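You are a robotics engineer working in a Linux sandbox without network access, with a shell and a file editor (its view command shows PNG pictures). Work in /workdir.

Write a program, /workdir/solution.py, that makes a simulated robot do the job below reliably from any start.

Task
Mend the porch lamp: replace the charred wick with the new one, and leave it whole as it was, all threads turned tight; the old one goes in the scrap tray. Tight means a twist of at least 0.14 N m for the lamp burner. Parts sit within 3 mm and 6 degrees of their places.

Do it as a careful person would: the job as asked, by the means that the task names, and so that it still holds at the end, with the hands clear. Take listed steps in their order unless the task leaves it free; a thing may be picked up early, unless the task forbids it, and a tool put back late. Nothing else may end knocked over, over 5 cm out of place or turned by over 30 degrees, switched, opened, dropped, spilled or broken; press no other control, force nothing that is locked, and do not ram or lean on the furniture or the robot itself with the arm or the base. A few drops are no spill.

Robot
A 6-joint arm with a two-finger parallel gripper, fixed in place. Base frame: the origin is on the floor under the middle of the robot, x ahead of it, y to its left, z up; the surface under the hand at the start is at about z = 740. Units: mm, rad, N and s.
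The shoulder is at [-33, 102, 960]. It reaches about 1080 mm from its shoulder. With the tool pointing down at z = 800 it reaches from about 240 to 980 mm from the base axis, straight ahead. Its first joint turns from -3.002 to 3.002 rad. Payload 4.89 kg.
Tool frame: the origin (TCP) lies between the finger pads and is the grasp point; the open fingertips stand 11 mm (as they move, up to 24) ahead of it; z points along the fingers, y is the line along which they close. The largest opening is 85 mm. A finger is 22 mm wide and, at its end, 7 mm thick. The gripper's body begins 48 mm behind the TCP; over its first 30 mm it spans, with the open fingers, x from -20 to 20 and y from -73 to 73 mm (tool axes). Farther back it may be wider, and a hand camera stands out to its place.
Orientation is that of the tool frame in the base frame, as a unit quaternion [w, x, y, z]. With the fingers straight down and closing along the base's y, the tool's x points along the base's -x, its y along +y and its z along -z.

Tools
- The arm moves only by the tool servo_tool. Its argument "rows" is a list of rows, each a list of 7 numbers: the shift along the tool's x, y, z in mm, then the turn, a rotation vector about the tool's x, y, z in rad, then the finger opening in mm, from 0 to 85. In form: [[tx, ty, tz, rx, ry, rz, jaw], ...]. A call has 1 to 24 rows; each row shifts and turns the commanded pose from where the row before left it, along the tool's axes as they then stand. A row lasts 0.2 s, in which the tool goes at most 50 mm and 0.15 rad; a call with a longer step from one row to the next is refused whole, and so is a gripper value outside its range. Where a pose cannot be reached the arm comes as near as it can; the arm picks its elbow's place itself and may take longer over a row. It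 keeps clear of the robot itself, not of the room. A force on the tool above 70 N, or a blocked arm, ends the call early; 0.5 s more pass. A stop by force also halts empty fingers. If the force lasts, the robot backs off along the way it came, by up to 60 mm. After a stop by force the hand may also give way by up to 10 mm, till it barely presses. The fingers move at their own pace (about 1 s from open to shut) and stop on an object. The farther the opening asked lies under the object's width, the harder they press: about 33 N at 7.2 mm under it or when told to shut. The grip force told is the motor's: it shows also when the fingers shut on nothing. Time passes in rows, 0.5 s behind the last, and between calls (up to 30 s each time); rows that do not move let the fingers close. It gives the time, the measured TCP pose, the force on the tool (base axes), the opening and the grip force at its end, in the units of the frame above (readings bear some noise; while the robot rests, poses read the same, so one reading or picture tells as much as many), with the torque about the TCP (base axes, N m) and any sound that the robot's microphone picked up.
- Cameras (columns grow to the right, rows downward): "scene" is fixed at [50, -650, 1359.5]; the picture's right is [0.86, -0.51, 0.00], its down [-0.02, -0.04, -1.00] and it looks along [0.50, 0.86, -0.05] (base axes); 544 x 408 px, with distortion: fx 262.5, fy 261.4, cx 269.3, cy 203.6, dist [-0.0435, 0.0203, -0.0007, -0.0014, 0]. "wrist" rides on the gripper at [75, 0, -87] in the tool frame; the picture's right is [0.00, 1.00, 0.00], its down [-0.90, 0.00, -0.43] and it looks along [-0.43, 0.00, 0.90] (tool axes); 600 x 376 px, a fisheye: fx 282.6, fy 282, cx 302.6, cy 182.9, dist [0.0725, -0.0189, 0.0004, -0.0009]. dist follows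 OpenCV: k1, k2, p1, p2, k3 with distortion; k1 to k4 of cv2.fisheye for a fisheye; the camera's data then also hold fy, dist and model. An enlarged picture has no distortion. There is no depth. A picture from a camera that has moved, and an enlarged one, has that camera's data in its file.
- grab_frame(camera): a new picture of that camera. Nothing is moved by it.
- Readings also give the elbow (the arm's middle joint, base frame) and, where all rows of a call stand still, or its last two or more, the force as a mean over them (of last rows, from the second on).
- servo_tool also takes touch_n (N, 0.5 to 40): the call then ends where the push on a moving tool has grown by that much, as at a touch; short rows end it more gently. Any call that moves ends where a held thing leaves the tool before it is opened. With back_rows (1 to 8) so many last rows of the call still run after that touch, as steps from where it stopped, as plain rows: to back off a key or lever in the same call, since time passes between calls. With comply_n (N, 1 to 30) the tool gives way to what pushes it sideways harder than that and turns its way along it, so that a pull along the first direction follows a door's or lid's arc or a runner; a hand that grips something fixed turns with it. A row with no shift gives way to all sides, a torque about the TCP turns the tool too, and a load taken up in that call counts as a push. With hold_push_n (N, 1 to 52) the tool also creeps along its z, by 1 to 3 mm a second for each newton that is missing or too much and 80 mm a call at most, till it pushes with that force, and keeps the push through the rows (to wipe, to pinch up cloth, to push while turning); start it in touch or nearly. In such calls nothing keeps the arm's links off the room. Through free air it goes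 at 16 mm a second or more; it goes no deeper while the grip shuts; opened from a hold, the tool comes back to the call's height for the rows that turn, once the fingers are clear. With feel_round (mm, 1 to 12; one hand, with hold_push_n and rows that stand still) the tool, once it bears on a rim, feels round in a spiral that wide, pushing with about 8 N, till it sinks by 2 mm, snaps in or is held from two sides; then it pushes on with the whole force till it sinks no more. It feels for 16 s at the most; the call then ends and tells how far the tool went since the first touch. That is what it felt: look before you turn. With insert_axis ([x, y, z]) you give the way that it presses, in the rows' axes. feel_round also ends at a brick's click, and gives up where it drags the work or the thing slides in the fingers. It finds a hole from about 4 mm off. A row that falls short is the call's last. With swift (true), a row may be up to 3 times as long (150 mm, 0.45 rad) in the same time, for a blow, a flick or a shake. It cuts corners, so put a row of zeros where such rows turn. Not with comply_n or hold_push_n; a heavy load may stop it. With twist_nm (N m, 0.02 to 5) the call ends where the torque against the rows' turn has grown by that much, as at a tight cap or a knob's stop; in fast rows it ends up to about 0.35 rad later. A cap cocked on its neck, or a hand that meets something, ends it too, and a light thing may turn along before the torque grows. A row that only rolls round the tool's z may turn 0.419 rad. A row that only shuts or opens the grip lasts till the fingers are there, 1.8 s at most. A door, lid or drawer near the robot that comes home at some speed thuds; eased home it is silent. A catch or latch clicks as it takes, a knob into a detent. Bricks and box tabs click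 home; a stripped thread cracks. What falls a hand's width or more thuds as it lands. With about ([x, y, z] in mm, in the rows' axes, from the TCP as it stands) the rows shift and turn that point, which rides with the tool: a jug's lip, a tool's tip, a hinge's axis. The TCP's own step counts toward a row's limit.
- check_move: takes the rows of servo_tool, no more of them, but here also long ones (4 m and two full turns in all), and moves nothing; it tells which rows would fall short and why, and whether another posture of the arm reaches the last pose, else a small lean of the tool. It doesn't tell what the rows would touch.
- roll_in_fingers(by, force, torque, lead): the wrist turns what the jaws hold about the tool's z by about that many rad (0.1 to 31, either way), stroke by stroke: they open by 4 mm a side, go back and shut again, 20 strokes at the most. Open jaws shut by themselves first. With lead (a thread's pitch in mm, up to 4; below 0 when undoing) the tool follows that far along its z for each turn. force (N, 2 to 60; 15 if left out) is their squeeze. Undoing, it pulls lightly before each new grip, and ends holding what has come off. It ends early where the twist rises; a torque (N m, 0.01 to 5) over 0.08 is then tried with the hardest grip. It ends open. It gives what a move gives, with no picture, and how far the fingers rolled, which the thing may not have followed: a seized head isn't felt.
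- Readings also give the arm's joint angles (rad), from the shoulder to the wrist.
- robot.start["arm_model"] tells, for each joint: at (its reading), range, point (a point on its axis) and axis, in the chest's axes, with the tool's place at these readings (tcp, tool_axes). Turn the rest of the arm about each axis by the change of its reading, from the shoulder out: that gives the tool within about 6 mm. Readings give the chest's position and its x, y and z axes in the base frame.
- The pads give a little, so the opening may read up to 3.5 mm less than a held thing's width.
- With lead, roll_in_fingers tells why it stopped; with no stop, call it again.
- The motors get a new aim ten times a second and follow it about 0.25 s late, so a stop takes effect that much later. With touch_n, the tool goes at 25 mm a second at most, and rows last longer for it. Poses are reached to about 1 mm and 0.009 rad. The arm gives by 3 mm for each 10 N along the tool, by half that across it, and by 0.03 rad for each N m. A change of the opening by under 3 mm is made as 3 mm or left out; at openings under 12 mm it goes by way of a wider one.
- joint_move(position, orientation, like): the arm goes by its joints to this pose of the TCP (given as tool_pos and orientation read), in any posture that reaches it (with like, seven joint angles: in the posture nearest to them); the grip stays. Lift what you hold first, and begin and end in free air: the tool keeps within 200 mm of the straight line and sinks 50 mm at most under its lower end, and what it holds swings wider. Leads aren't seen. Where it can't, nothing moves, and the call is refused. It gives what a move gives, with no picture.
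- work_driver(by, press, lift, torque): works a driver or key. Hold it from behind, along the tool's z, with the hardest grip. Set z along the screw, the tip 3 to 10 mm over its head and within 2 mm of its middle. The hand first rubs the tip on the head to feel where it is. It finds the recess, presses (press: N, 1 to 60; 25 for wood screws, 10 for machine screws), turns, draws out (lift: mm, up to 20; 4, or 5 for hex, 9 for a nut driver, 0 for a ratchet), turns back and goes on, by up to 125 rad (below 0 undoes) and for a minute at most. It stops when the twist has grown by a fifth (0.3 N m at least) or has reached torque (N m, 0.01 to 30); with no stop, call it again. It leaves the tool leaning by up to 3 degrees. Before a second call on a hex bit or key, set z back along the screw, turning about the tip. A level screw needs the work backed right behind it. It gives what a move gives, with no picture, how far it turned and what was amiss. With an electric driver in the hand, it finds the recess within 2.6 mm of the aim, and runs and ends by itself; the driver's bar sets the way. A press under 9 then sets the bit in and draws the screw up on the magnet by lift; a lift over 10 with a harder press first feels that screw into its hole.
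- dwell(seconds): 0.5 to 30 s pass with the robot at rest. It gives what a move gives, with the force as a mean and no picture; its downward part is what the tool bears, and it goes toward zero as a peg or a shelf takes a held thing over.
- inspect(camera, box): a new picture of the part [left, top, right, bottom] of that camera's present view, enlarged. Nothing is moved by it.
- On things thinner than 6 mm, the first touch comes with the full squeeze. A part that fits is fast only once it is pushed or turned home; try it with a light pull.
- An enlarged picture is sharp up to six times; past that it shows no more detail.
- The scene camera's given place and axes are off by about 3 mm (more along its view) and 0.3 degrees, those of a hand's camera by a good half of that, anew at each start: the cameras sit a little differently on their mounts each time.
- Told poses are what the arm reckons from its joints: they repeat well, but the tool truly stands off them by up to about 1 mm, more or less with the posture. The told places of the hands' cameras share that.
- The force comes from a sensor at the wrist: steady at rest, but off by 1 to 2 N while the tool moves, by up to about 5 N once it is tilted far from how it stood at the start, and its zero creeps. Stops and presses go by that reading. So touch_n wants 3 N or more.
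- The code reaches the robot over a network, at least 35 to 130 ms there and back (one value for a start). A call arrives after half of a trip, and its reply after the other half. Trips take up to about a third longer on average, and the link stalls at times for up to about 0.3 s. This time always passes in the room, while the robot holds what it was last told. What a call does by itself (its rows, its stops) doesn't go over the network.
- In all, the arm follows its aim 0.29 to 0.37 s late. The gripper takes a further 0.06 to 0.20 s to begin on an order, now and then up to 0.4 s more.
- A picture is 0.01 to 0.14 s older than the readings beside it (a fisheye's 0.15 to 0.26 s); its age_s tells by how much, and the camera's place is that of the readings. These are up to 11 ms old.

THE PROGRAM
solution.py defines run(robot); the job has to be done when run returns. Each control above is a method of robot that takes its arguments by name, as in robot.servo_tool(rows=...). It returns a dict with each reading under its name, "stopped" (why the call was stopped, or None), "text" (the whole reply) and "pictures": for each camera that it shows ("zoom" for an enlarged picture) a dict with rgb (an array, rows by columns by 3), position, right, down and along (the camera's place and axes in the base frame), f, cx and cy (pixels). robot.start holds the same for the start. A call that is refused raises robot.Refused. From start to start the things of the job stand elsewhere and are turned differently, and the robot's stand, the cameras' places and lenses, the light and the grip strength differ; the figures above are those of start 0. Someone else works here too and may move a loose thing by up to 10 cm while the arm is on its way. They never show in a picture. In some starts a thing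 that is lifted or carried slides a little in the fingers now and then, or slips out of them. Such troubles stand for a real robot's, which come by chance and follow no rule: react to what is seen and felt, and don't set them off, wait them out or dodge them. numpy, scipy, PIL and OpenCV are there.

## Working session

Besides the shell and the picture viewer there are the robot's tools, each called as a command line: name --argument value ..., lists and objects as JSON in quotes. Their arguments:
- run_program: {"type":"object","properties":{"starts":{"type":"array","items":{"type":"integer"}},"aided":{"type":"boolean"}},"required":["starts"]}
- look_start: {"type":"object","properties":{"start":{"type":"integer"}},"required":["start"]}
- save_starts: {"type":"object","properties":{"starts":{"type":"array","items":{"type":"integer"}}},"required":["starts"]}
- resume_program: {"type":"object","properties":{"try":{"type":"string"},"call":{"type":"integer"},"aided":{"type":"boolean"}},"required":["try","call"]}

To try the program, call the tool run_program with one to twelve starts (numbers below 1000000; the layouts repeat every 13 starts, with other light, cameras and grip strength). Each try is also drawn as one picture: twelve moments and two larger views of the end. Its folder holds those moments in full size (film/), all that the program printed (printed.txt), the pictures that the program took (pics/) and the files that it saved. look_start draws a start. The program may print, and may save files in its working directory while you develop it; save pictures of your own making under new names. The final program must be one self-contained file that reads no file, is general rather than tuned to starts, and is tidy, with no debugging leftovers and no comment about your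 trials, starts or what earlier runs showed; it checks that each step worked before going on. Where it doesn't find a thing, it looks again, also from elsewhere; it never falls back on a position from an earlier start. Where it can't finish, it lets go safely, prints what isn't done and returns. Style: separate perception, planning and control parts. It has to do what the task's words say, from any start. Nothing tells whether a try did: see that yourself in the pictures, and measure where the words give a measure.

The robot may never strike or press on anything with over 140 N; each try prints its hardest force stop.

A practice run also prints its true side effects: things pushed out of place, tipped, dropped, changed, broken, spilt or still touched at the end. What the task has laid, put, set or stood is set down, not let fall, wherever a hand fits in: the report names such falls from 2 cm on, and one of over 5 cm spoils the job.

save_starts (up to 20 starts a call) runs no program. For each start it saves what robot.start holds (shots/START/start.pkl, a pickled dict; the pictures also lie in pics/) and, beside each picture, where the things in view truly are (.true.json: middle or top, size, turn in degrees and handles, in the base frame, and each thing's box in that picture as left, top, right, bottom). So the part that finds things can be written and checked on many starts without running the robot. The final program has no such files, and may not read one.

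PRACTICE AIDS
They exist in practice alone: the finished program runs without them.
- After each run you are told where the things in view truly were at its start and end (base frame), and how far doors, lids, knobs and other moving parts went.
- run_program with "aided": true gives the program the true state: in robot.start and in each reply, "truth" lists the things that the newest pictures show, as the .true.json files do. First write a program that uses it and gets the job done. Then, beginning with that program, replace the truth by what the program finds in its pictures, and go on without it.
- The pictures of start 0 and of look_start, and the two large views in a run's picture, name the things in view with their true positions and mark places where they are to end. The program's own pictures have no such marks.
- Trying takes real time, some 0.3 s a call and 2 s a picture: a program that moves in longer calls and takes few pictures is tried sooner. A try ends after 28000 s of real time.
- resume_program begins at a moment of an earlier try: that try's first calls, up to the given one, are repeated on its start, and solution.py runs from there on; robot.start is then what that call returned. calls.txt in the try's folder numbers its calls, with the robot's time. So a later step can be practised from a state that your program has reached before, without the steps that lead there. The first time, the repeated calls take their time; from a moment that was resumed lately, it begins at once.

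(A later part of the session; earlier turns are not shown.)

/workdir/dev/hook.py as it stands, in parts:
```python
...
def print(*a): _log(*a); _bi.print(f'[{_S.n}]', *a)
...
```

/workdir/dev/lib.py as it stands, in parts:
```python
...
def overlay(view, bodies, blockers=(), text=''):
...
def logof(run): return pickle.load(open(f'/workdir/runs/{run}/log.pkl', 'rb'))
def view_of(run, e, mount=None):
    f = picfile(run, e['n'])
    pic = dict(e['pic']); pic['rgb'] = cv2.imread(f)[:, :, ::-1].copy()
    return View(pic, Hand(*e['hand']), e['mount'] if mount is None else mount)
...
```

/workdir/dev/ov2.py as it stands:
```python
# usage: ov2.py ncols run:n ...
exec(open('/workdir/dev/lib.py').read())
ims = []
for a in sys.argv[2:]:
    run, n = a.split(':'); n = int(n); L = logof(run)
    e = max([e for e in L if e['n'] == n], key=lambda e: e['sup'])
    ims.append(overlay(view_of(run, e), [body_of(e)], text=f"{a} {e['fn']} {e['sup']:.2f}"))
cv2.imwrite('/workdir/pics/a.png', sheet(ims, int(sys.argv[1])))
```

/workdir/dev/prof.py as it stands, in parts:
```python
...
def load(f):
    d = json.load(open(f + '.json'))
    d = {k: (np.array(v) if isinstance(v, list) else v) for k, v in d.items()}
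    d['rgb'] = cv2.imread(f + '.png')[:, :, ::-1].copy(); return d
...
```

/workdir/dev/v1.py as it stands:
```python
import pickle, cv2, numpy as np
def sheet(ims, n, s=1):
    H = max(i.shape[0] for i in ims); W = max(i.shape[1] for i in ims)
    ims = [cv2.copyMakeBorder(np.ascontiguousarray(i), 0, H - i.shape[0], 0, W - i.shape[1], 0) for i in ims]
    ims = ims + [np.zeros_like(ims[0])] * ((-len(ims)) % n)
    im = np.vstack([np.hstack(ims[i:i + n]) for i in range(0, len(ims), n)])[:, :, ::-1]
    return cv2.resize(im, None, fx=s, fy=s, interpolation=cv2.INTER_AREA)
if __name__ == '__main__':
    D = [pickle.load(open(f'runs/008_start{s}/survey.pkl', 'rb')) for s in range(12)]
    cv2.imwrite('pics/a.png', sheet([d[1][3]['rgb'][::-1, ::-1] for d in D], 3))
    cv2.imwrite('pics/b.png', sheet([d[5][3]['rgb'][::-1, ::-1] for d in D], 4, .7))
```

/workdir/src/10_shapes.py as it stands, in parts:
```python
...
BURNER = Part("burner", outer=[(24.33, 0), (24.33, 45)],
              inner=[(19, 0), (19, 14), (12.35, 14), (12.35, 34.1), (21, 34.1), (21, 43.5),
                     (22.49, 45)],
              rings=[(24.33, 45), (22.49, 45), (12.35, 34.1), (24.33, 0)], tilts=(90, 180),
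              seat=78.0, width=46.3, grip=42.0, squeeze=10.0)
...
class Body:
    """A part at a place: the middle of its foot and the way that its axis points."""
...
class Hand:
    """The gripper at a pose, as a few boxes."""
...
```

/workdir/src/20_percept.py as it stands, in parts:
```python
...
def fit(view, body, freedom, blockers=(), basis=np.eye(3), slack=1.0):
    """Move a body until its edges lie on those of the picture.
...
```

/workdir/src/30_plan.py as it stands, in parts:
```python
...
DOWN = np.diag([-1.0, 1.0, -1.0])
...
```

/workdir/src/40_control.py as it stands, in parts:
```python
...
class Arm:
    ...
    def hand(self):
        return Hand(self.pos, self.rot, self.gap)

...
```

```bash
cd /workdir; sed -n '/# take_off enamel/,$p' runs/014_start3/log.txt | head -48 | cut -c1-250; echo ......; grep -n -B14 -A22 "Setback" runs/014_start2/log.txt | cut -c1-250
```

```text
# take_off enamel shade
    27 t41 n11 d[-259.1   -0.   216.9] r-0.00 j85  -> [661.0, 508.1, 1022.6] F[-0.2, 0.0, 0.8] Mz-0.01 g85.2/0.1 
    28 t42 n3 d[0. 0. 0.] r0.00 j85  -> [661.0, 508.0, 1022.9] F[-0.18, -0.13, 1.02] Mz-0.02 g85.2/0.0 
    29 inspect [192, 49, 416, 273]
  * find_upright enamel shade mid [663.97 508.01 915.53] foot_z 891.4 ax [0.003, -0.002, 1.0] sup 0.95 view 0.76 (0.2s)  TRUE [664.0, 507.0, 916.0] yaw 11.0 tilt 0
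# pick enamel shade
    30 t44 n2 d[-2.  -1.7 12.9] r0.00 j68  -> [664.4, 507.7, 1009.8] F[-0.2, 0.2, 1.1] Mz0.0 g68.4/0.1 
    31 t48 n17 d[ 0.   0.  65.5] r0.00 j68 {'touch_n': 6.0} -> [664.2, 508.4, 943.7] F[-0.3, -0.6, 1.9] Mz-0.01 g68.4/0.1 
    32 t49 n2 d[0. 0. 0.] r0.00 j36  -> [664.2, 508.3, 943.9] F[-0.01, -0.98, 2.2] Mz0.0 g46.3/35.1 
    33 t55 n24 d[ -0.3   0.3 -95.1] r-0.00 j36 {'touch_n': 9.0} -> [663.9, 507.9, 1039.6] F[-0.6, -0.1, -0.5] Mz-0.03 g46.3/34.2 
    34 t56 n2 d[-0.   0.  -7.9] r0.00 j36 {'touch_n': 9.0} -> [663.8, 508.2, 1047.4] F[-0.1, -0.1, -0.3] Mz-0.01 g46.3/35.3 
    35 t57 n3 d[0. 0. 0.] r0.00 j36  -> [663.8, 508.2, 1047.4] F[-0.12, -0.04, -0.21] Mz-0.02 g46.3/34.2 
    36 inspect [145, 56, 465, 376]
  * find_in_hand enamel shade mid [ 663.02  508.64 1019.17] foot_z 995.1 ax [0.01, -0.007, 1.0] sup 0.91 view 0.88 (0.1s) tool [ 0.41  0.8  52.34] moved [ 0.04  0.84 -0.14] swing 0.008 TRUE [663.0, 508.0, 1019.0] yaw 11.0 tilt 0
# set_down [511.5  607.95 740.  ]
    37 t59 n7 d[ 35.3 178.   -0.5] r-0.23 j36  -> [511.6, 607.2, 1048.2] F[0.2, -0.1, 0.2] Mz-0.01 g46.3/34.2 
    38 t62 n12 d[  0.5   1.1 207.7] r0.00 j36  -> [512.4, 607.6, 839.8] F[-0.7, 0.2, 0.5] Mz-0.01 g46.3/34.0 
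    39 t64 n3 d[0. 0. 0.] r0.00 j36  -> [512.4, 607.6, 839.9] F[-0.65, 0.18, 0.34] Mz0.0 g46.3/34.6 
    40 inspect [147, 56, 466, 376]
  * find_in_hand enamel shade mid [511.77 607.88 811.66] foot_z 787.6 ax [0.005, -0.001, 1.0] sup 0.92 view 0.88 (0.1s) tool [ 0.29  0.84 52.34] moved [-0.12  0.04 -0.1 ] swing 0.000 TRUE [512.0, 607.0, 812.0] yaw 25.0 tilt 0
    41 t65 n2 d[ 0.1  0.1 -0.1] r0.00 j36  -> [512.3, 607.7, 839.7] F[-0.3, -0.7, 0.4] Mz-0.01 g46.3/34.4 
    42 t68 n15 d[ 0.1  0.3 44.4] r0.00 j36 {'touch_n': 4.0} -> [512.7, 608.2, 801.0] F[-0.2, 0.5, 0.3] Mz0.0 g46.3/34.7 stopped in row 15: the force on the tool changed by as much 
    43 t70 n2 d[0. 0. 0.] r0.00 j64  -> [512.7, 608.3, 801.1] F[-0.07, 0.26, 0.65] Mz0.0 g64.8/0.0 
    44 t71 n3 d[ -0.1  -0.2 -24.2] r0.00 j64  -> [512.3, 608.1, 825.2] F[-0.5, -0.1, 0.4] Mz-0.03 g64.8/0.0 
# take_off enamel shade
    45 t72 n2 d[-0.5  0.1 -7.7] r0.00 j85  -> [512.4, 607.8, 832.6] F[-0.9, 0.3, -0.3] Mz-0.04 g85.2/0.0 
    46 t73 n3 d[0. 0. 0.] r0.00 j85  -> [512.5, 607.8, 832.6] F[-0.86, 0.22, -0.03] Mz-0.04 g85.2/0.1 
    47 inspect [168, 53, 444, 330]
  * find_upright enamel shade mid [512.8  608.95 767.92] foot_z 743.8 ax [0.003, -0.001, 1.0] sup 0.39 view 1.00 (0.6s)  TRUE [511.0, 608.0, 769.0] yaw 25.0 tilt 5
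    48 t75 n3 d[0. 0. 0.] r0.00 j85  -> [512.4, 607.8, 832.6] F[-0.9, 0.24, -0.07] Mz-0.03 g85.2/0.0 
    49 inspect [141, 27, 471, 357]
  * find_upright enamel shade mid [512.99 608.87 767.85] foot_z 743.7 ax [0.003, -0.003, 1.0] sup 0.42 view 1.00 (1.4s)  TRUE [511.0, 608.0, 769.0] yaw 25.0 tilt 5
# search_table enamel shade [512.27 608.33 772.75]
    50 t80 n15 d[ 208.2 -142.4 -392.8] r0.23 j85  -> [438.9, 317.6, 1194.6] F[-1.0, -0.1, 1.4] Mz-0.04 g85.2/0.0 
    51 t82 n3 d[0. 0. 0.] r0.00 j85  -> [438.9, 317.7, 1194.5] F[-1.03, -0.18, 1.54] Mz-0.06 g85.2/0.1 
    52 grab_frame 
    53 t84 n3 d[0. 0. 0.] r0.00 j85  -> [438.9, 317.7, 1194.5] F[-1.05, -0.22, 1.52] Mz-0.04 g85.2/0.0 
    54 inspect [339, 93, 433, 186]
  * find_upright enamel shade mid [510.81 610.39 768.16] foot_z 744.1 ax [0.003, -0.0, 1.0] sup 0.43 view 1.00 (0.6s)  TRUE [511.0, 608.0, 769.0] yaw 25.0 tilt 5
    55 t85 n3 d[0. 0. 0.] r0.00 j85  -> [438.9, 317.7, 1194.5] F[-1.06, -0.23, 1.5] Mz-0.04 g85.2/0.0 
    56 inspect [256, 102, 352, 197]
  * find_upright enamel shade mid [656.2  506.64 768.12] foot_z 744.0 ax [-0.0, 0.0, 1.0] sup 0.35 view 0.22 (0.8s)  TRUE [511.0, 608.0, 769.0] yaw 25.0 tilt 5
    57 t88 n3 d[0. 0. 0.] r0.00 j85  -> [438.9, 317.7, 1194.5] F[-1.06, -0.22, 1.48] Mz-0.04 g85.2/0.1 
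    58 inspect [161, 92, 255, 185]
  * find_upright enamel shade mid [741.29 313.36 764.14] foot_z 740.0 ax [-0.0, 0.0, 1.0] sup 0.13 view 1.00 (0.2s)  TRUE [511.0, 608.0, 769.0] yaw 25.0 tilt 5
    59 t89 n3 d[0. 0. 0.] r0.00 j85  -> [438.9, 317.7, 1194.5] F[-1.1, -0.16, 1.45] Mz-0.06 g85.2/0.1 
    60 inspect [161, 92, 255, 185]
  * find_upright enamel shade mid [738.22 322.21 773.11] foot_z 749.0 ax [-0.0, 0.001, 1.0] sup 0.13 view 1.00 (0.2s)  TRUE [511.0, 608.0, 769.0] yaw 25.0 tilt 5
......
433-   335 t569 n3 d[0. 0. 0.] r0.00 j85  -> [595.1, 452.4, 824.1] F[-0.92, -0.44, 0.88] Mz0.0 g85.1/0.1 
434-   336 inspect [166, 52, 439, 326]
435-  * find_upright enamel shade mid [594.24 451.98 764.17] foot_z 740.1 ax [0.003, 0.001, 1.0] sup 0.96 view 1.00 (0.2s)  TRUE [593.0, 451.0, 764.0] yaw -39.0 tilt 0
436-# pick enamel shade [ 627.67  632.04 1007.47]
437-   337 t570 n2 d[ 0.8  0.3 12.4] r-0.00 j68  -> [594.1, 451.8, 811.2] F[-0.6, 0.1, 0.2] Mz0.01 g68.4/0.0 
438-   338 t572 n5 d[ 1.  0. 18.] r0.00 j68 {'touch_n': 6.0} -> [594.2, 451.9, 793.9] F[-0.8, -0.2, 0.2] Mz0.01 g68.4/0.2 
439-   339 t574 n2 d[0. 0. 0.] r0.00 j36  -> [594.2, 451.8, 794.0] F[-0.78, -0.4, 0.51] Mz0.0 g46.4/27.7 
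440-   340 t576 n10 d[ -2.3  -0.1 -38.3] r0.00 j36 {'touch_n': 9.0} -> [593.9, 452.2, 832.0] F[-0.4, -0.5, -1.0] Mz-0.01 g46.4/27.7 
441-   341 t578 n3 d[0. 0. 0.] r0.00 j36  -> [593.8, 452.1, 831.7] F[-0.44, -0.45, -0.97] Mz-0.02 g46.4/27.2 
442-   342 inspect [146, 59, 461, 374]
443-  * find_in_hand enamel shade mid [593.86 451.82 801.82] foot_z 777.7 ax [0.004, 0.003, 1.0] sup 0.93 view 0.88 (0.1s) tool [ 2.91 -0.3  53.91] moved [ 0.47 -0.31  0.33] swing 0.002 TRUE [593.0, 451.0, 802.0] yaw -39.0 tilt 0
444-# insert
445-   343 t580 n12 d[ -10.8    0.1 -217.3] r0.00 j36  -> [593.9, 452.4, 979.4] F[-0.7, -0.2, 0.0] Mz-0.02 g36.3/0.1 stopped in row 8: the held thing left the tool; the commande
446-   344 t582 n2 d[0. 0. 0.] r0.00 j64  -> [593.8, 452.4, 979.9] F[-0.23, -0.36, -0.55] Mz-0.02 g64.5/0.1 
447:Setback: the enamel shade slipped out of the fingers.
448-# put_on enamel shade
449-   345 t583 n6 d[  4.8  -0.3 155.1] r-0.00 j85  -> [593.5, 451.3, 824.2] F[-1.2, 0.0, 0.4] Mz0.0 g85.1/0.1 
450-   346 t584 n3 d[0. 0. 0.] r0.00 j85  -> [593.5, 451.4, 824.2] F[-1.04, -0.07, 0.37] Mz0.01 g85.1/0.2 
451-   347 inspect [168, 55, 440, 327]
452-  * find_upright enamel shade mid [590.05 454.64 764.35] foot_z 740.2 ax [0.003, 0.002, 1.0] sup 0.97 view 1.00 (0.3s)  TRUE [589.0, 454.0, 764.0] yaw -43.0 tilt 0
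453-# pick enamel shade [ 627.67  632.04 1007.47]
454-   348 t586 n2 d[ 1.7  4.5 12.1] r-0.01 j68  -> [589.5, 453.7, 811.8] F[-0.8, -0.5, 0.2] Mz0.0 g68.4/0.0 
455-   349 t588 n5 d[ 0.8  0.1 18.2] r0.00 j68 {'touch_n': 6.0} -> [590.0, 453.8, 793.7] F[-0.7, -0.9, 0.8] Mz0.0 g68.4/0.1 
456-   350 t589 n2 d[0. 0. 0.] r0.00 j36  -> [590.0, 453.8, 793.8] F[-0.74, -0.73, 1.02] Mz0.01 g46.0/25.4 
457-   351 t592 n10 d[ -1.8  -0.6 -37.8] r0.00 j36 {'touch_n': 9.0} -> [590.3, 453.2, 832.1] F[0.0, -0.9, -1.4] Mz-0.02 g46.0/25.6 
458-   352 t593 n3 d[0. 0. 0.] r0.00 j36  -> [590.2, 453.2, 831.8] F[-0.07, -0.87, -1.34] Mz-0.02 g46.0/25.6 
459-   353 inspect [146, 60, 461, 375]
460-  * find_in_hand enamel shade mid [590.77 453.83 801.87] foot_z 777.8 ax [0.004, 0.002, 1.0] sup 0.92 view 0.87 (0.1s) tool [ 1.92  0.08 54.  ] moved [-0.14  0.15  0.78] swing 0.000 TRUE [590.0, 453.0, 802.0] yaw -44.0 tilt 0
461-# insert
462-   354 t596 n12 d[ -10.9    0.1 -217.6] r0.00 j36  -> [590.5, 453.8, 1050.3] F[-0.6, -0.4, -0.9] Mz-0.01 g46.0/25.6 
463-   355 t598 n6 d[-150.4   -8.7    4.1] r-0.13 j36  -> [705.7, 550.9, 1053.7] F[-0.8, -0.6, -0.6] Mz0.01 g46.0/25.5 
464-   356 t599 n3 d[0. 0. 0.] r0.00 j36  -> [705.6, 550.9, 1053.5] F[-0.86, -0.55, -0.73] Mz0.0 g46.0/25.3 
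465-   357 inspect [364, 83, 502, 222]
466-  * find_upright glass chimney mid [627.98 632.14 919.62] foot_z 852.1 ax [0.005, 0.002, 1.0] sup 0.81 view 0.74 (0.1s)  TRUE [627.0, 632.0, 920.0] yaw -31.0 tilt 0
467-   358 t601 n3 d[0. 0. 0.] r0.00 j36  -> [705.7, 550.9, 1053.5] F[-0.88, -0.53, -0.75] Mz0.0 g46.0/24.9 
468-   359 inspect [147, 60, 461, 374]
469-  * find_in_hand enamel shade mid [ 706.04  551.12 1023.51] foot_z 999.4 ax [0.002, 0.004, 1.0] sup 0.91 view 0.87 (0.1s) tool [ 2.32 -0.14 54.04] moved [ 0.34 -0.3   0.05] swing 0.001 TRUE [705.0, 551.0, 1024.0] yaw -36.0 tilt 0
```

View /workdir/runs/014_start3/film.png

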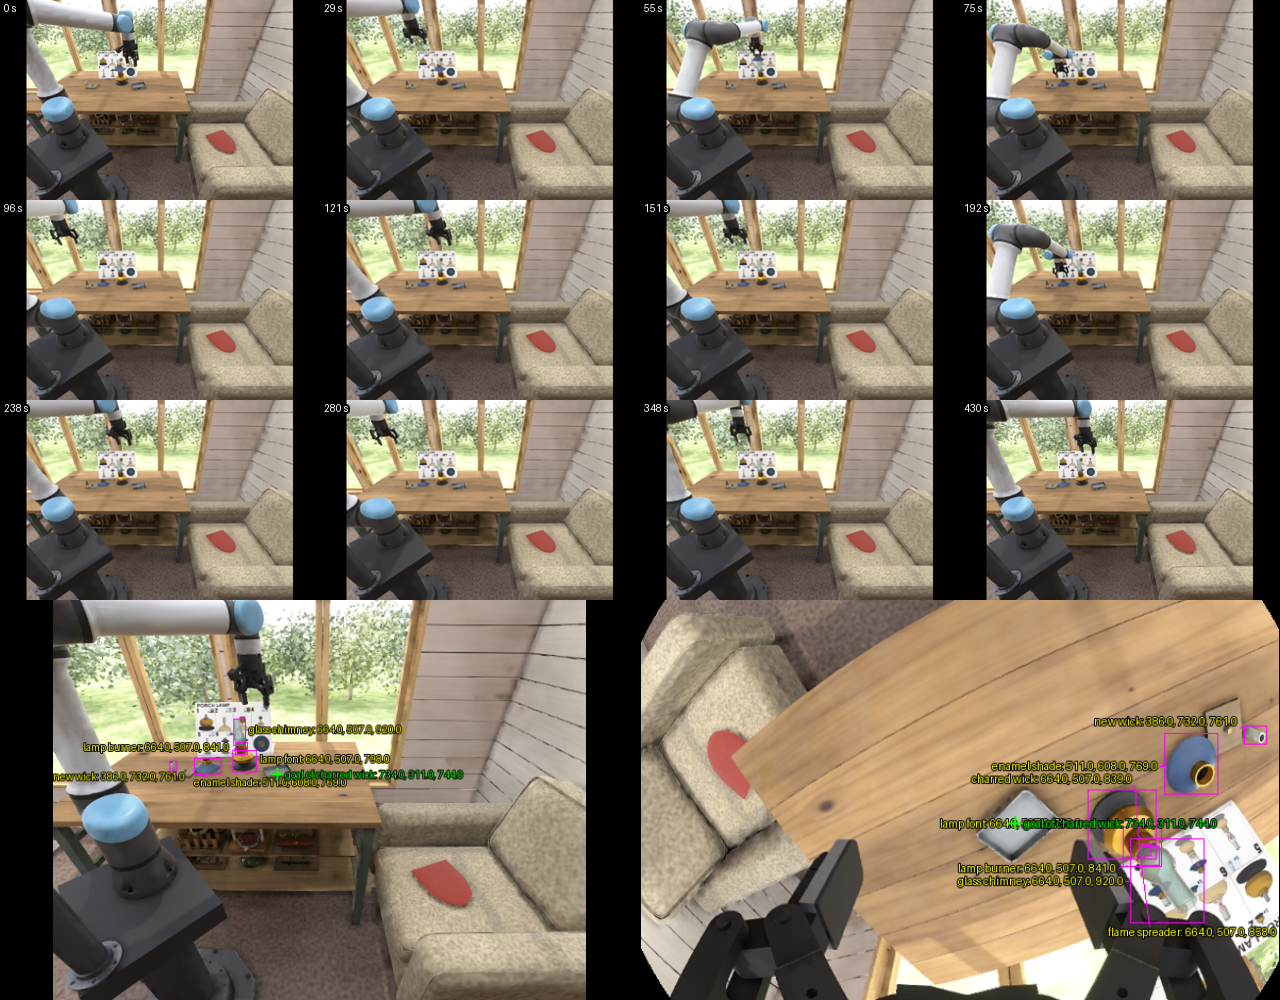

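```bash
cd /workdir && python3 dev/ov2.py 2 014_start2:142 014_start3:47; python3 - <<'E'
import json,glob,numpy as np
for k in range(13):
    T={}
    for f in glob.glob(f'/workdir/shots/{k}/pics/*.true.json')+glob.glob(f'/workdir/shots/{k}/*.true.json'):
        d=json.load(open(f)); d=d if isinstance(d,list) else d.get('things',d)
        for t in d: T[t['name']]=t
    import pickle,os
    for r in glob.glob(f'/workdir/runs/*_start{k}/log.pkl'):
        try:
            for e in pickle.load(open(r,'rb')):
                for t in e.get('truth') or []:
                    if t['name'] in('wick board','porch lamp leaflet','lamp font','new wick'): T.setdefault(t['name'],t)
        except Exception as x: pass
    def pol(n):
        if n not in T: return None
        c=np.array(T[n]['centre'])[:2]-[60,0]; return int(np.hypot(*c)), round(float(np.arctan2(c[1],c[0])),2)
    d=lambda a,b: int(np.linalg.norm(np.array(T[a]['centre'][:2])-T[b]['centre'][:2])) if a in T and b in T else None
    print(k,'lamp',pol('lamp font'),'wick',pol('new wick'),'board',pol('wick board'),'b-w',d('wick board','new wick'),'b-l',d('wick board','lamp font'),'leaflet',pol('porch lamp leaflet'),d('porch lamp leaflet','lamp font'), 'tray', pol('scrap tray'))
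E
grep -h "# set_down" runs/014_start2/log.txt
```

```text
0 lamp (680, 0.98) wick (904, 1.18) board (836, 1.24) b-w 89 b-l 249 leaflet (989, 0.98) 309 tray None
1 lamp (846, 0.91) wick (817, 1.12) board (859, 1.1) b-w 45 b-l 163 leaflet (1066, 0.77) 256 tray None
2 lamp (849, 0.84) wick (894, 1.28) board (962, 1.18) b-w 113 b-l 326 leaflet (1086, 0.96) 263 tray None
3 lamp (788, 0.7) wick (801, 1.15) board (737, 1.08) b-w 86 b-l 290 leaflet (1000, 0.8) 231 tray (742, 0.43)
4 lamp (818, 0.77) wick (889, 1.16) board (801, 1.15) b-w 88 b-l 304 leaflet (1039, 0.87) 238 tray None
5 lamp (719, 0.83) wick (838, 1.07) board (788, 1.07) b-w 50 b-l 189 leaflet (993, 0.77) 279 tray None
6 lamp (788, 0.88) wick (855, 1.24) board (906, 1.26) b-w 55 b-l 342 leaflet (1100, 0.98) 325 tray None
7 lamp (744, 0.89) wick (902, 1.22) board (910, 1.17) b-w 38 b-l 287 leaflet (1088, 0.97) 350 tray None
8 lamp (810, 0.75) wick (891, 1.02) board None b-w None b-l None leaflet None None tray None
9 lamp (840, 0.89) wick (882, 1.05) board None b-w None b-l None leaflet None None tray None
10 lamp (822, 0.83) wick (886, 1.16) board None b-w None b-l None leaflet None None tray None
11 lamp (742, 1.0) wick (720, 1.16) board None b-w None b-l None leaflet None None tray None
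12 lamp (809, 0.85) wick (786, 1.31) board None b-w None b-l None leaflet None None tray None
# set_down [596.43 451.2  740.  ]
# set_down [736.43 331.2  740.  ]
# set_down [606.43 261.2  740.  ]
# set_down [186.43 681.2  740.  ]
# set_down [788.74 520.97 744.  ]
```

View /workdir/pics/a.png

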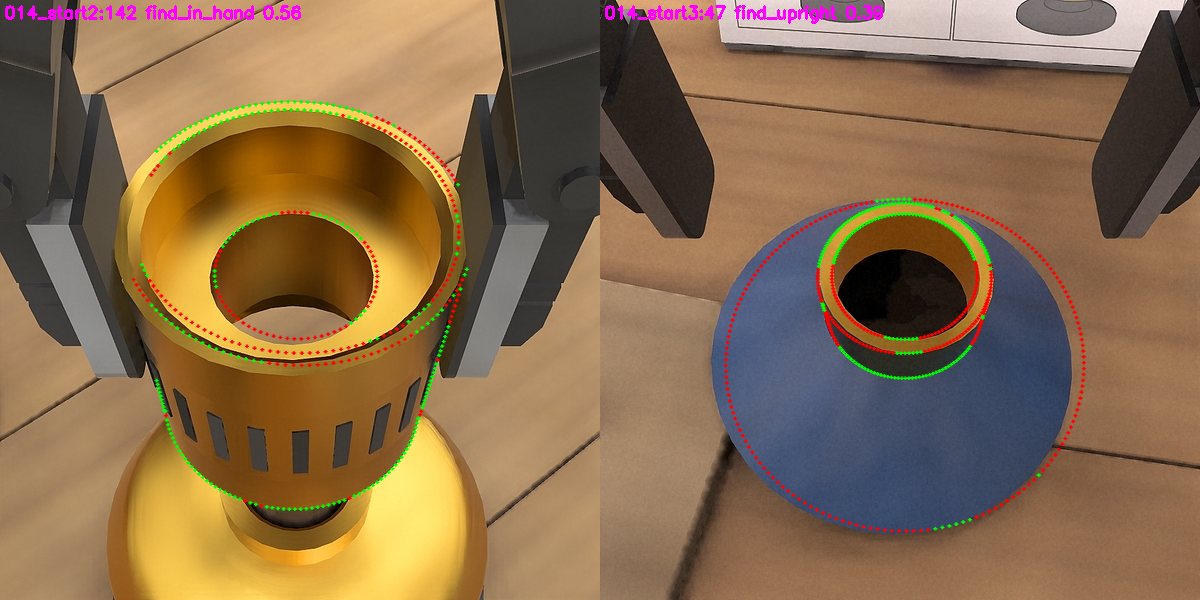

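```bash
cd /workdir && cat > dev/t7.py <<'E'
exec(open('/workdir/dev/lib.py').read())
np.set_printoptions(precision=3, suppress=True)
run, n = '014_start2', 142
e = [e for e in logof(run) if e['n'] == n][0]; v = view_of(run, e); hand = v.hand
g = Body(BURNER, *e['guess'])
print('guess', (g.foot - hand.pos) @ hand.rot, g.axis @ hand.rot, 'hand z', hand.rot[:, 2], v.mount_error)
for e2 in logof(run):
    if e2['fn'] == 'find_in_hand' and e2['part'] == 'burner':
        h = Hand(*e2['hand']); print(e2['n'], (e2['foot'] - h.pos) @ h.rot, e2['axis'] @ h.rot, e2['sup'])
for x in (-3, -2, -1, 0, 1, 2):
    s = fit(v, Body(BURNER, hand.pos + hand.rot @ (x, 0, 42), -hand.rot[:, 2]), (2, 1, 0.3, 0.02, 0.02, 0.02), basis=hand.rot)
    print(x, (s.body.foot - hand.pos) @ hand.rot, s.body.axis @ hand.rot, round(s.support, 2))
E
python3 dev/t7.py; sed -n '/# unscrew/,/# set_down/p' runs/014_start2/log.txt | tail -22 | cut -c1-200
```

```text
guess [-0.855  0.137 41.713] [ 0.001 -0.004 -1.   ] hand z [-0.002 -0.    -1.   ] [-1.143 -0.002  3.418]
142 [ 0.653  2.357 42.447] [-0.033 -0.032 -0.999] 0.5592417061611374
146 [-0.773 -0.523 42.633] [-0.002 -0.005 -1.   ] 0.9527027027027027
223 [-0.172 -0.144 42.296] [-0.001 -0.    -1.   ] 0.9706546275395034
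229 [-1.129 -0.09  42.334] [-0.004  0.    -1.   ] 0.9422632794457275
232 [-1.322  0.262 42.51 ] [-0.002 -0.    -1.   ] 0.9515011547344111
-3 [-0.836  1.383 42.164] [-0.02  -0.005 -1.   ] 0.31
-2 [-0.648  1.63  42.01 ] [-0.019 -0.016 -1.   ] 0.33
-1 [ 0.614  2.362 42.51 ] [-0.033 -0.031 -0.999] 0.57
0 [ 0.458  2.3   42.392] [-0.011 -0.022 -1.   ] 0.65
1 [ 0.379  2.376 42.106] [ 0.011 -0.047 -0.999] 0.45
2 [ 2.529  0.593 41.857] [-0.024 -0.014 -1.   ] 0.31
   124 t208 n2 d[0. 0. 0.] r0.00 j36  -> [627.8, 631.6, 864.9] F[-0.2, -0.29, 0.04] Mz-0.01 g48.8/28.8 
   125 t212 n18 d[ 0.   0.  -2.5] r-5.24 j36 {'twist_nm': 1.0} -> [627.7, 631.5, 867.3] F[-0.6, -0.4, 0.5] Mz-0.04 g48.8/28.5 
   126 t214 n4 d[-0.   0.  -1.2] r0.00 j36  -> [627.7, 631.5, 867.3] F[-0.36, -0.52, -2.01] Mz0.02 g48.8/28.4 
   127 t215 n4 d[-0.   0.  -1.2] r0.00 j36  -> [627.7, 631.5, 867.3] F[-0.78, -1.08, -5.16] Mz0.01 g48.8/28.9 
   128 t217 n4 d[ 0.  -0.   2.4] r0.00 j36  -> [627.7, 631.5, 867.3] F[-1.26, -1.46, -1.02] Mz0.01 g48.8/28.4 
   129 t218 n2 d[0. 0. 0.] r0.00 j64  -> [627.7, 631.5, 867.3] F[-0.5, -0.89, -0.33] Mz-0.01 g64.0/0.0 
   130 t222 n14 d[0. 0. 0.] r5.24 j64  -> [627.4, 631.5, 867.0] F[-0.3, -0.3, -0.5] Mz0.0 g64.0/0.1 
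   131 t223 n2 d[-0.   0.1 -0.1] r0.00 j64  -> [627.5, 631.5, 867.0] F[-0.3, -0.7, -0.6] Mz0.01 g64.0/0.0 
   132 t224 n2 d[ 0.2  0.5 -1.1] r0.00 j64  -> [627.5, 631.4, 868.1] F[-0.4, -0.9, -0.1] Mz-0.01 g64.0/0.0 
   133 t225 n3 d[0. 0. 0.] r0.00 j64  -> [627.5, 631.4, 868.0] F[-0.45, -0.86, -0.09] Mz-0.01 g64.0/0.1 
   134 t227 n2 d[0. 0. 0.] r0.00 j36  -> [628.0, 632.4, 868.0] F[-0.83, -0.38, -0.34] Mz-0.01 g48.8/28.9 
   135 t231 n18 d[ 0.   0.  -2.5] r-5.24 j36 {'twist_nm': 1.0} -> [628.3, 631.8, 869.6] F[-1.0, -0.1, -0.6] Mz0.01 g48.8/28.3 
   136 t232 n4 d[ 0.   0.  -1.2] r0.00 j36  -> [628.4, 631.8, 870.7] F[-1.29, 0.1, -1.16] Mz0.01 g48.8/28.2 
   137 t234 n4 d[ 0.   0.  -1.2] r0.00 j36  -> [628.7, 631.7, 872.0] F[-0.93, -0.52, -1.07] Mz0.0 g48.8/28.7 
   138 t235 n4 d[ 0.   0.  -1.2] r0.00 j36  -> [628.5, 631.8, 873.3] F[-0.71, -0.45, -1.4] Mz-0.01 g48.8/29.1 
   139 t237 n4 d[ 0.   0.  -1.2] r0.00 j36  -> [628.3, 631.8, 873.8] F[-0.41, -0.56, -1.57] Mz-0.01 g48.8/29.1 
   140 t239 n10 d[  0.5  -0.3 -36.6] r-0.00 j36 {'touch_n': 9.0} -> [628.6, 631.8, 911.3] F[-0.1, -0.6, -1.0] Mz-0.02 g48.8/28.9 
   141 t240 n3 d[0. 0. 0.] r0.00 j36  -> [628.6, 631.8, 911.1] F[-0.42, -0.78, -1.1] Mz-0.02 g48.8/28.8 
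   142 inspect [206, 134, 403, 332]
SLIDE? burner tool [ 0.65  2.36 42.45] moved [1.51 2.22 0.73] swing 0.043 sup 0.56
  * find_in_hand burner mid [628.66 630.15 891.13] foot_z 868.7 ax [-0.034, 0.028, 0.999] sup 0.56 view 0.85 (1.0s) tool [ 0.65  2.36 42.45] moved [1.51 2.22 0.73] swing 0.043 TRUE [627.0, 632.0, 891.
# set_down [186.43 681.2  740.  ]
```

```bash
cd /workdir && cat > dev/t7.py <<'E'
exec(open('/workdir/dev/lib.py').read())
np.set_printoptions(precision=3, suppress=True)
run = '014_start2'; ims = []
for n in (142, 146):
    e = [e for e in logof(run) if e['n'] == n][0]; v = view_of(run, e); hand = v.hand
    b = Body(BURNER, hand.pos + hand.rot @ (-.773, -.523, 42.633), -hand.rot[:, 2])
    ims.append(overlay(v, [b], text=str(n)))
    for sl in (1, .6, .4):
        s = fit(v, b, (2, 1, 0.3, 0.02, 0.02, 0.02), basis=hand.rot, slack=sl)
        print(n, sl, (s.body.foot - hand.pos) @ hand.rot, s.body.axis @ hand.rot, round(s.support, 2))
    print({k: x for k, x in e['pic'].items()})
cv2.imwrite('/workdir/pics/a.png', sheet(ims, 2))
E
python3 dev/t7.py
```

```text
142 1 [ 0.266 -0.234 42.57 ] [-0.017 -0.01  -1.   ] 0.25
142 0.6 [ 0.036 -0.128 42.621] [-0.018 -0.017 -1.   ] 0.28
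142 0.4 [ 0.168 -0.201 42.513] [-0.016 -0.011 -1.   ] 0.24
{'position': array([704.8, 639.8, 998.8]), 'right': array([ 0.116, -0.993,  0.001]), 'down': array([-0.896, -0.104,  0.431]), 'along': array([-0.428, -0.051, -0.903]), 'f': 767.0, 'cx': 293.5, 'cy': 141.3, 'age_s': 0.206}
146 1 [-0.812 -0.522 42.674] [-0.002 -0.005 -1.   ] 0.95
146 0.6 [-0.813 -0.521 42.675] [-0.002 -0.005 -1.   ] 0.95
146 0.4 [-0.812 -0.522 42.674] [-0.002 -0.005 -1.   ] 0.95
{'position': array([174.9, 605. , 919.5]), 'right': array([-0.984,  0.176, -0.004]), 'down': array([0.157, 0.888, 0.431]), 'along': array([ 0.08 ,  0.424, -0.902]), 'f': 767.9, 'cx': 293.4, 'cy': 143.1, 'age_s': 0.21}
```

View /workdir/pics/a.png

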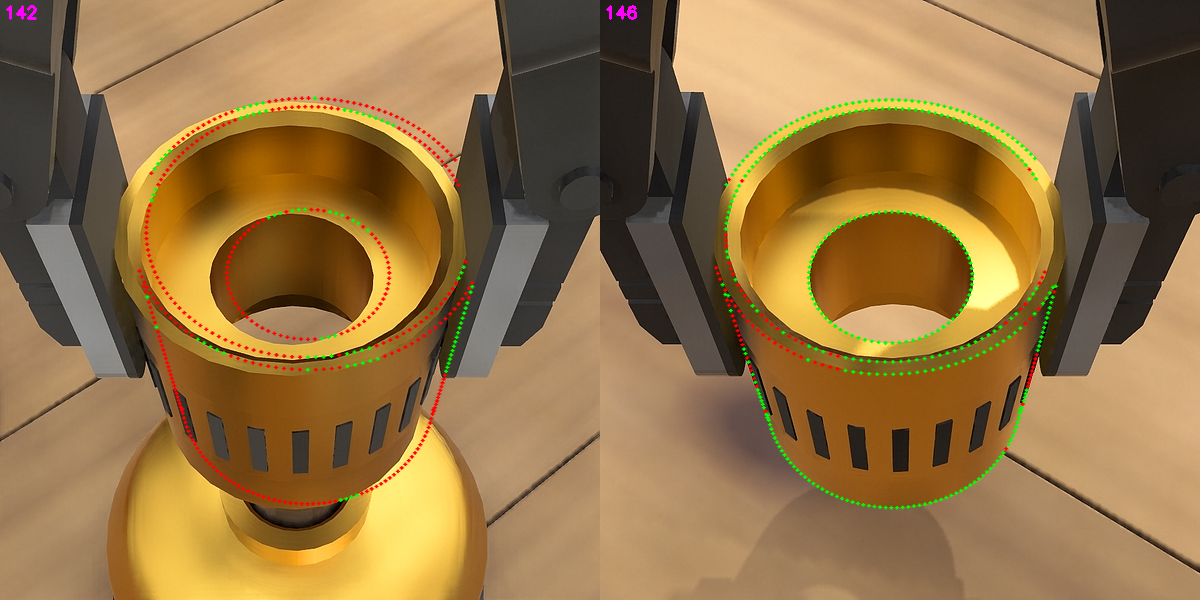

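```bash
cd /workdir && cat > dev/t8.py <<'E'
exec(open('/workdir/dev/lib.py').read())
np.set_printoptions(precision=2, suppress=True, linewidth=200)
for run in sys.argv[1:]:
    seen = set()
    for e in logof(run):
        if e['n'] in seen: continue
        seen.add(e['n']); h = Hand(*e['hand']); p = e['pic']
        A = np.array([p['right'], p['down'], p['along']]) @ h.rot
        M = np.array([[0, 1, 0], [-.903, 0, -.4296], [-.4296, 0, .903]])
        head = Rotation.from_matrix(h.rot @ DOWN).as_euler('ZYX')[0]
        if len(seen) % 3 == 0 or e['n'] in (142, 146): print(e['n'], f'{head:.2f}', h.pos.round(0), (p['position'] - h.pos) @ h.rot - Hand.CAMERA, 'rot mrad', Rotation.from_matrix(M.T @ A).as_rotvec() * 1e3, e['mount'])
E
python3 dev/t8.py 014_start2
```

```text
8 0.84 [ 626.  629. 1023.] [-0.45 -1.81 -0.53] rot mrad [-0.31  1.53  1.59] [0. 0. 0.]
18 0.84 [ 390.  369. 1194.] [-0.44 -1.5  -0.55] rot mrad [-1.52  2.15  1.58] [-2.31 -0.    3.42]
26 0.84 [ 391.  368. 1195.] [-0.64 -1.44 -0.49] rot mrad [-1.53  2.28  1.78] [-2.31 -0.    3.42]
41 0.70 [594. 452. 842.] [-0.82 -1.37 -0.84] rot mrad [-1.    0.87  0.04] [-2.31 -0.    3.42]
60 0.84 [ 628.  630. 1009.] [-0.64 -1.57 -0.42] rot mrad [-0.89  1.47  1.57] [-1.13 -0.    3.42]
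75 0.84 [629. 631. 913.] [-0.53 -1.59 -0.61] rot mrad [-2.3   1.01  2.2 ] [-0.93 -0.    3.42]
93 0.45 [606. 260. 815.] [-1.43 -1.04 -0.54] rot mrad [-1.11  0.73  0.11] [-1.14 -0.    3.42]
142 -3.03 [629. 632. 911.] [ 1.44  0.87 -0.85] rot mrad [ 0.84 -0.87 -0.15] [-1.14 -0.    3.42]
146 1.39 [187. 680. 832.] [ 0.39 -1.68 -0.53] rot mrad [-0.35  0.1  -0.14] [-1.14 -0.    3.42]
166 0.84 [629. 632. 908.] [-0.2  -1.7  -0.34] rot mrad [-1.08  1.17 -0.63] [-0.66 -0.    3.42]
181 0.62 [789. 521. 822.] [-0.9  -1.25 -0.67] rot mrad [-0.72  1.74 -0.01] [-0.69 -0.    3.42]
195 1.28 [320. 856. 822.] [ 0.37 -1.71 -0.4 ] rot mrad [-0.64  1.55  1.67] [-0.69 -0.    3.42]
205 0.84 [628. 632. 908.] [-0.43 -1.27 -0.6 ] rot mrad [-0.64  1.17  1.2 ] [-0.69 -0.    3.42]
223 1.39 [186. 681. 822.] [ 0.61 -1.54 -0.49] rot mrad [-1.24  2.64  0.06] [-0.69 -0.    3.42]
232 0.84 [627. 630. 911.] [-0.69 -1.3  -0.43] rot mrad [-0.36  1.84  1.33] [-0.69 -0.    3.42]
284 0.44 [606. 261. 832.] [-1.16 -1.27 -0.79] rot mrad [-0.03  0.54  0.29] [-0.69 -0.    3.42]
293 0.84 [628. 632. 924.] [-0.59 -1.72 -0.61] rot mrad [-1.36  0.75 -0.7 ] [-0.69 -0.    3.42]
313 0.46 [738. 333. 900.] [-0.67 -1.29 -0.48] rot mrad [-0.93  3.06 -0.16] [-0.69 -0.    3.42]
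323 0.83 [ 630.  632. 1006.] [-0.57 -1.63 -0.57] rot mrad [-0.99  2.04  1.77] [-0.69 -0.    3.42]
342 0.70 [594. 452. 832.] [-0.54 -1.71 -0.59] rot mrad [-0.91  0.36  1.11] [-0.69 -0.    3.42]
357 0.84 [ 706.  551. 1054.] [-0.24 -1.7  -0.41] rot mrad [-0.48  2.46  1.37] [-0.69 -0.    3.42]
372 0.84 [ 628.  632. 1023.] [-0.7  -1.46 -0.8 ] rot mrad [-0.3   1.02  1.24] [-0.69 -0.    3.42]
```

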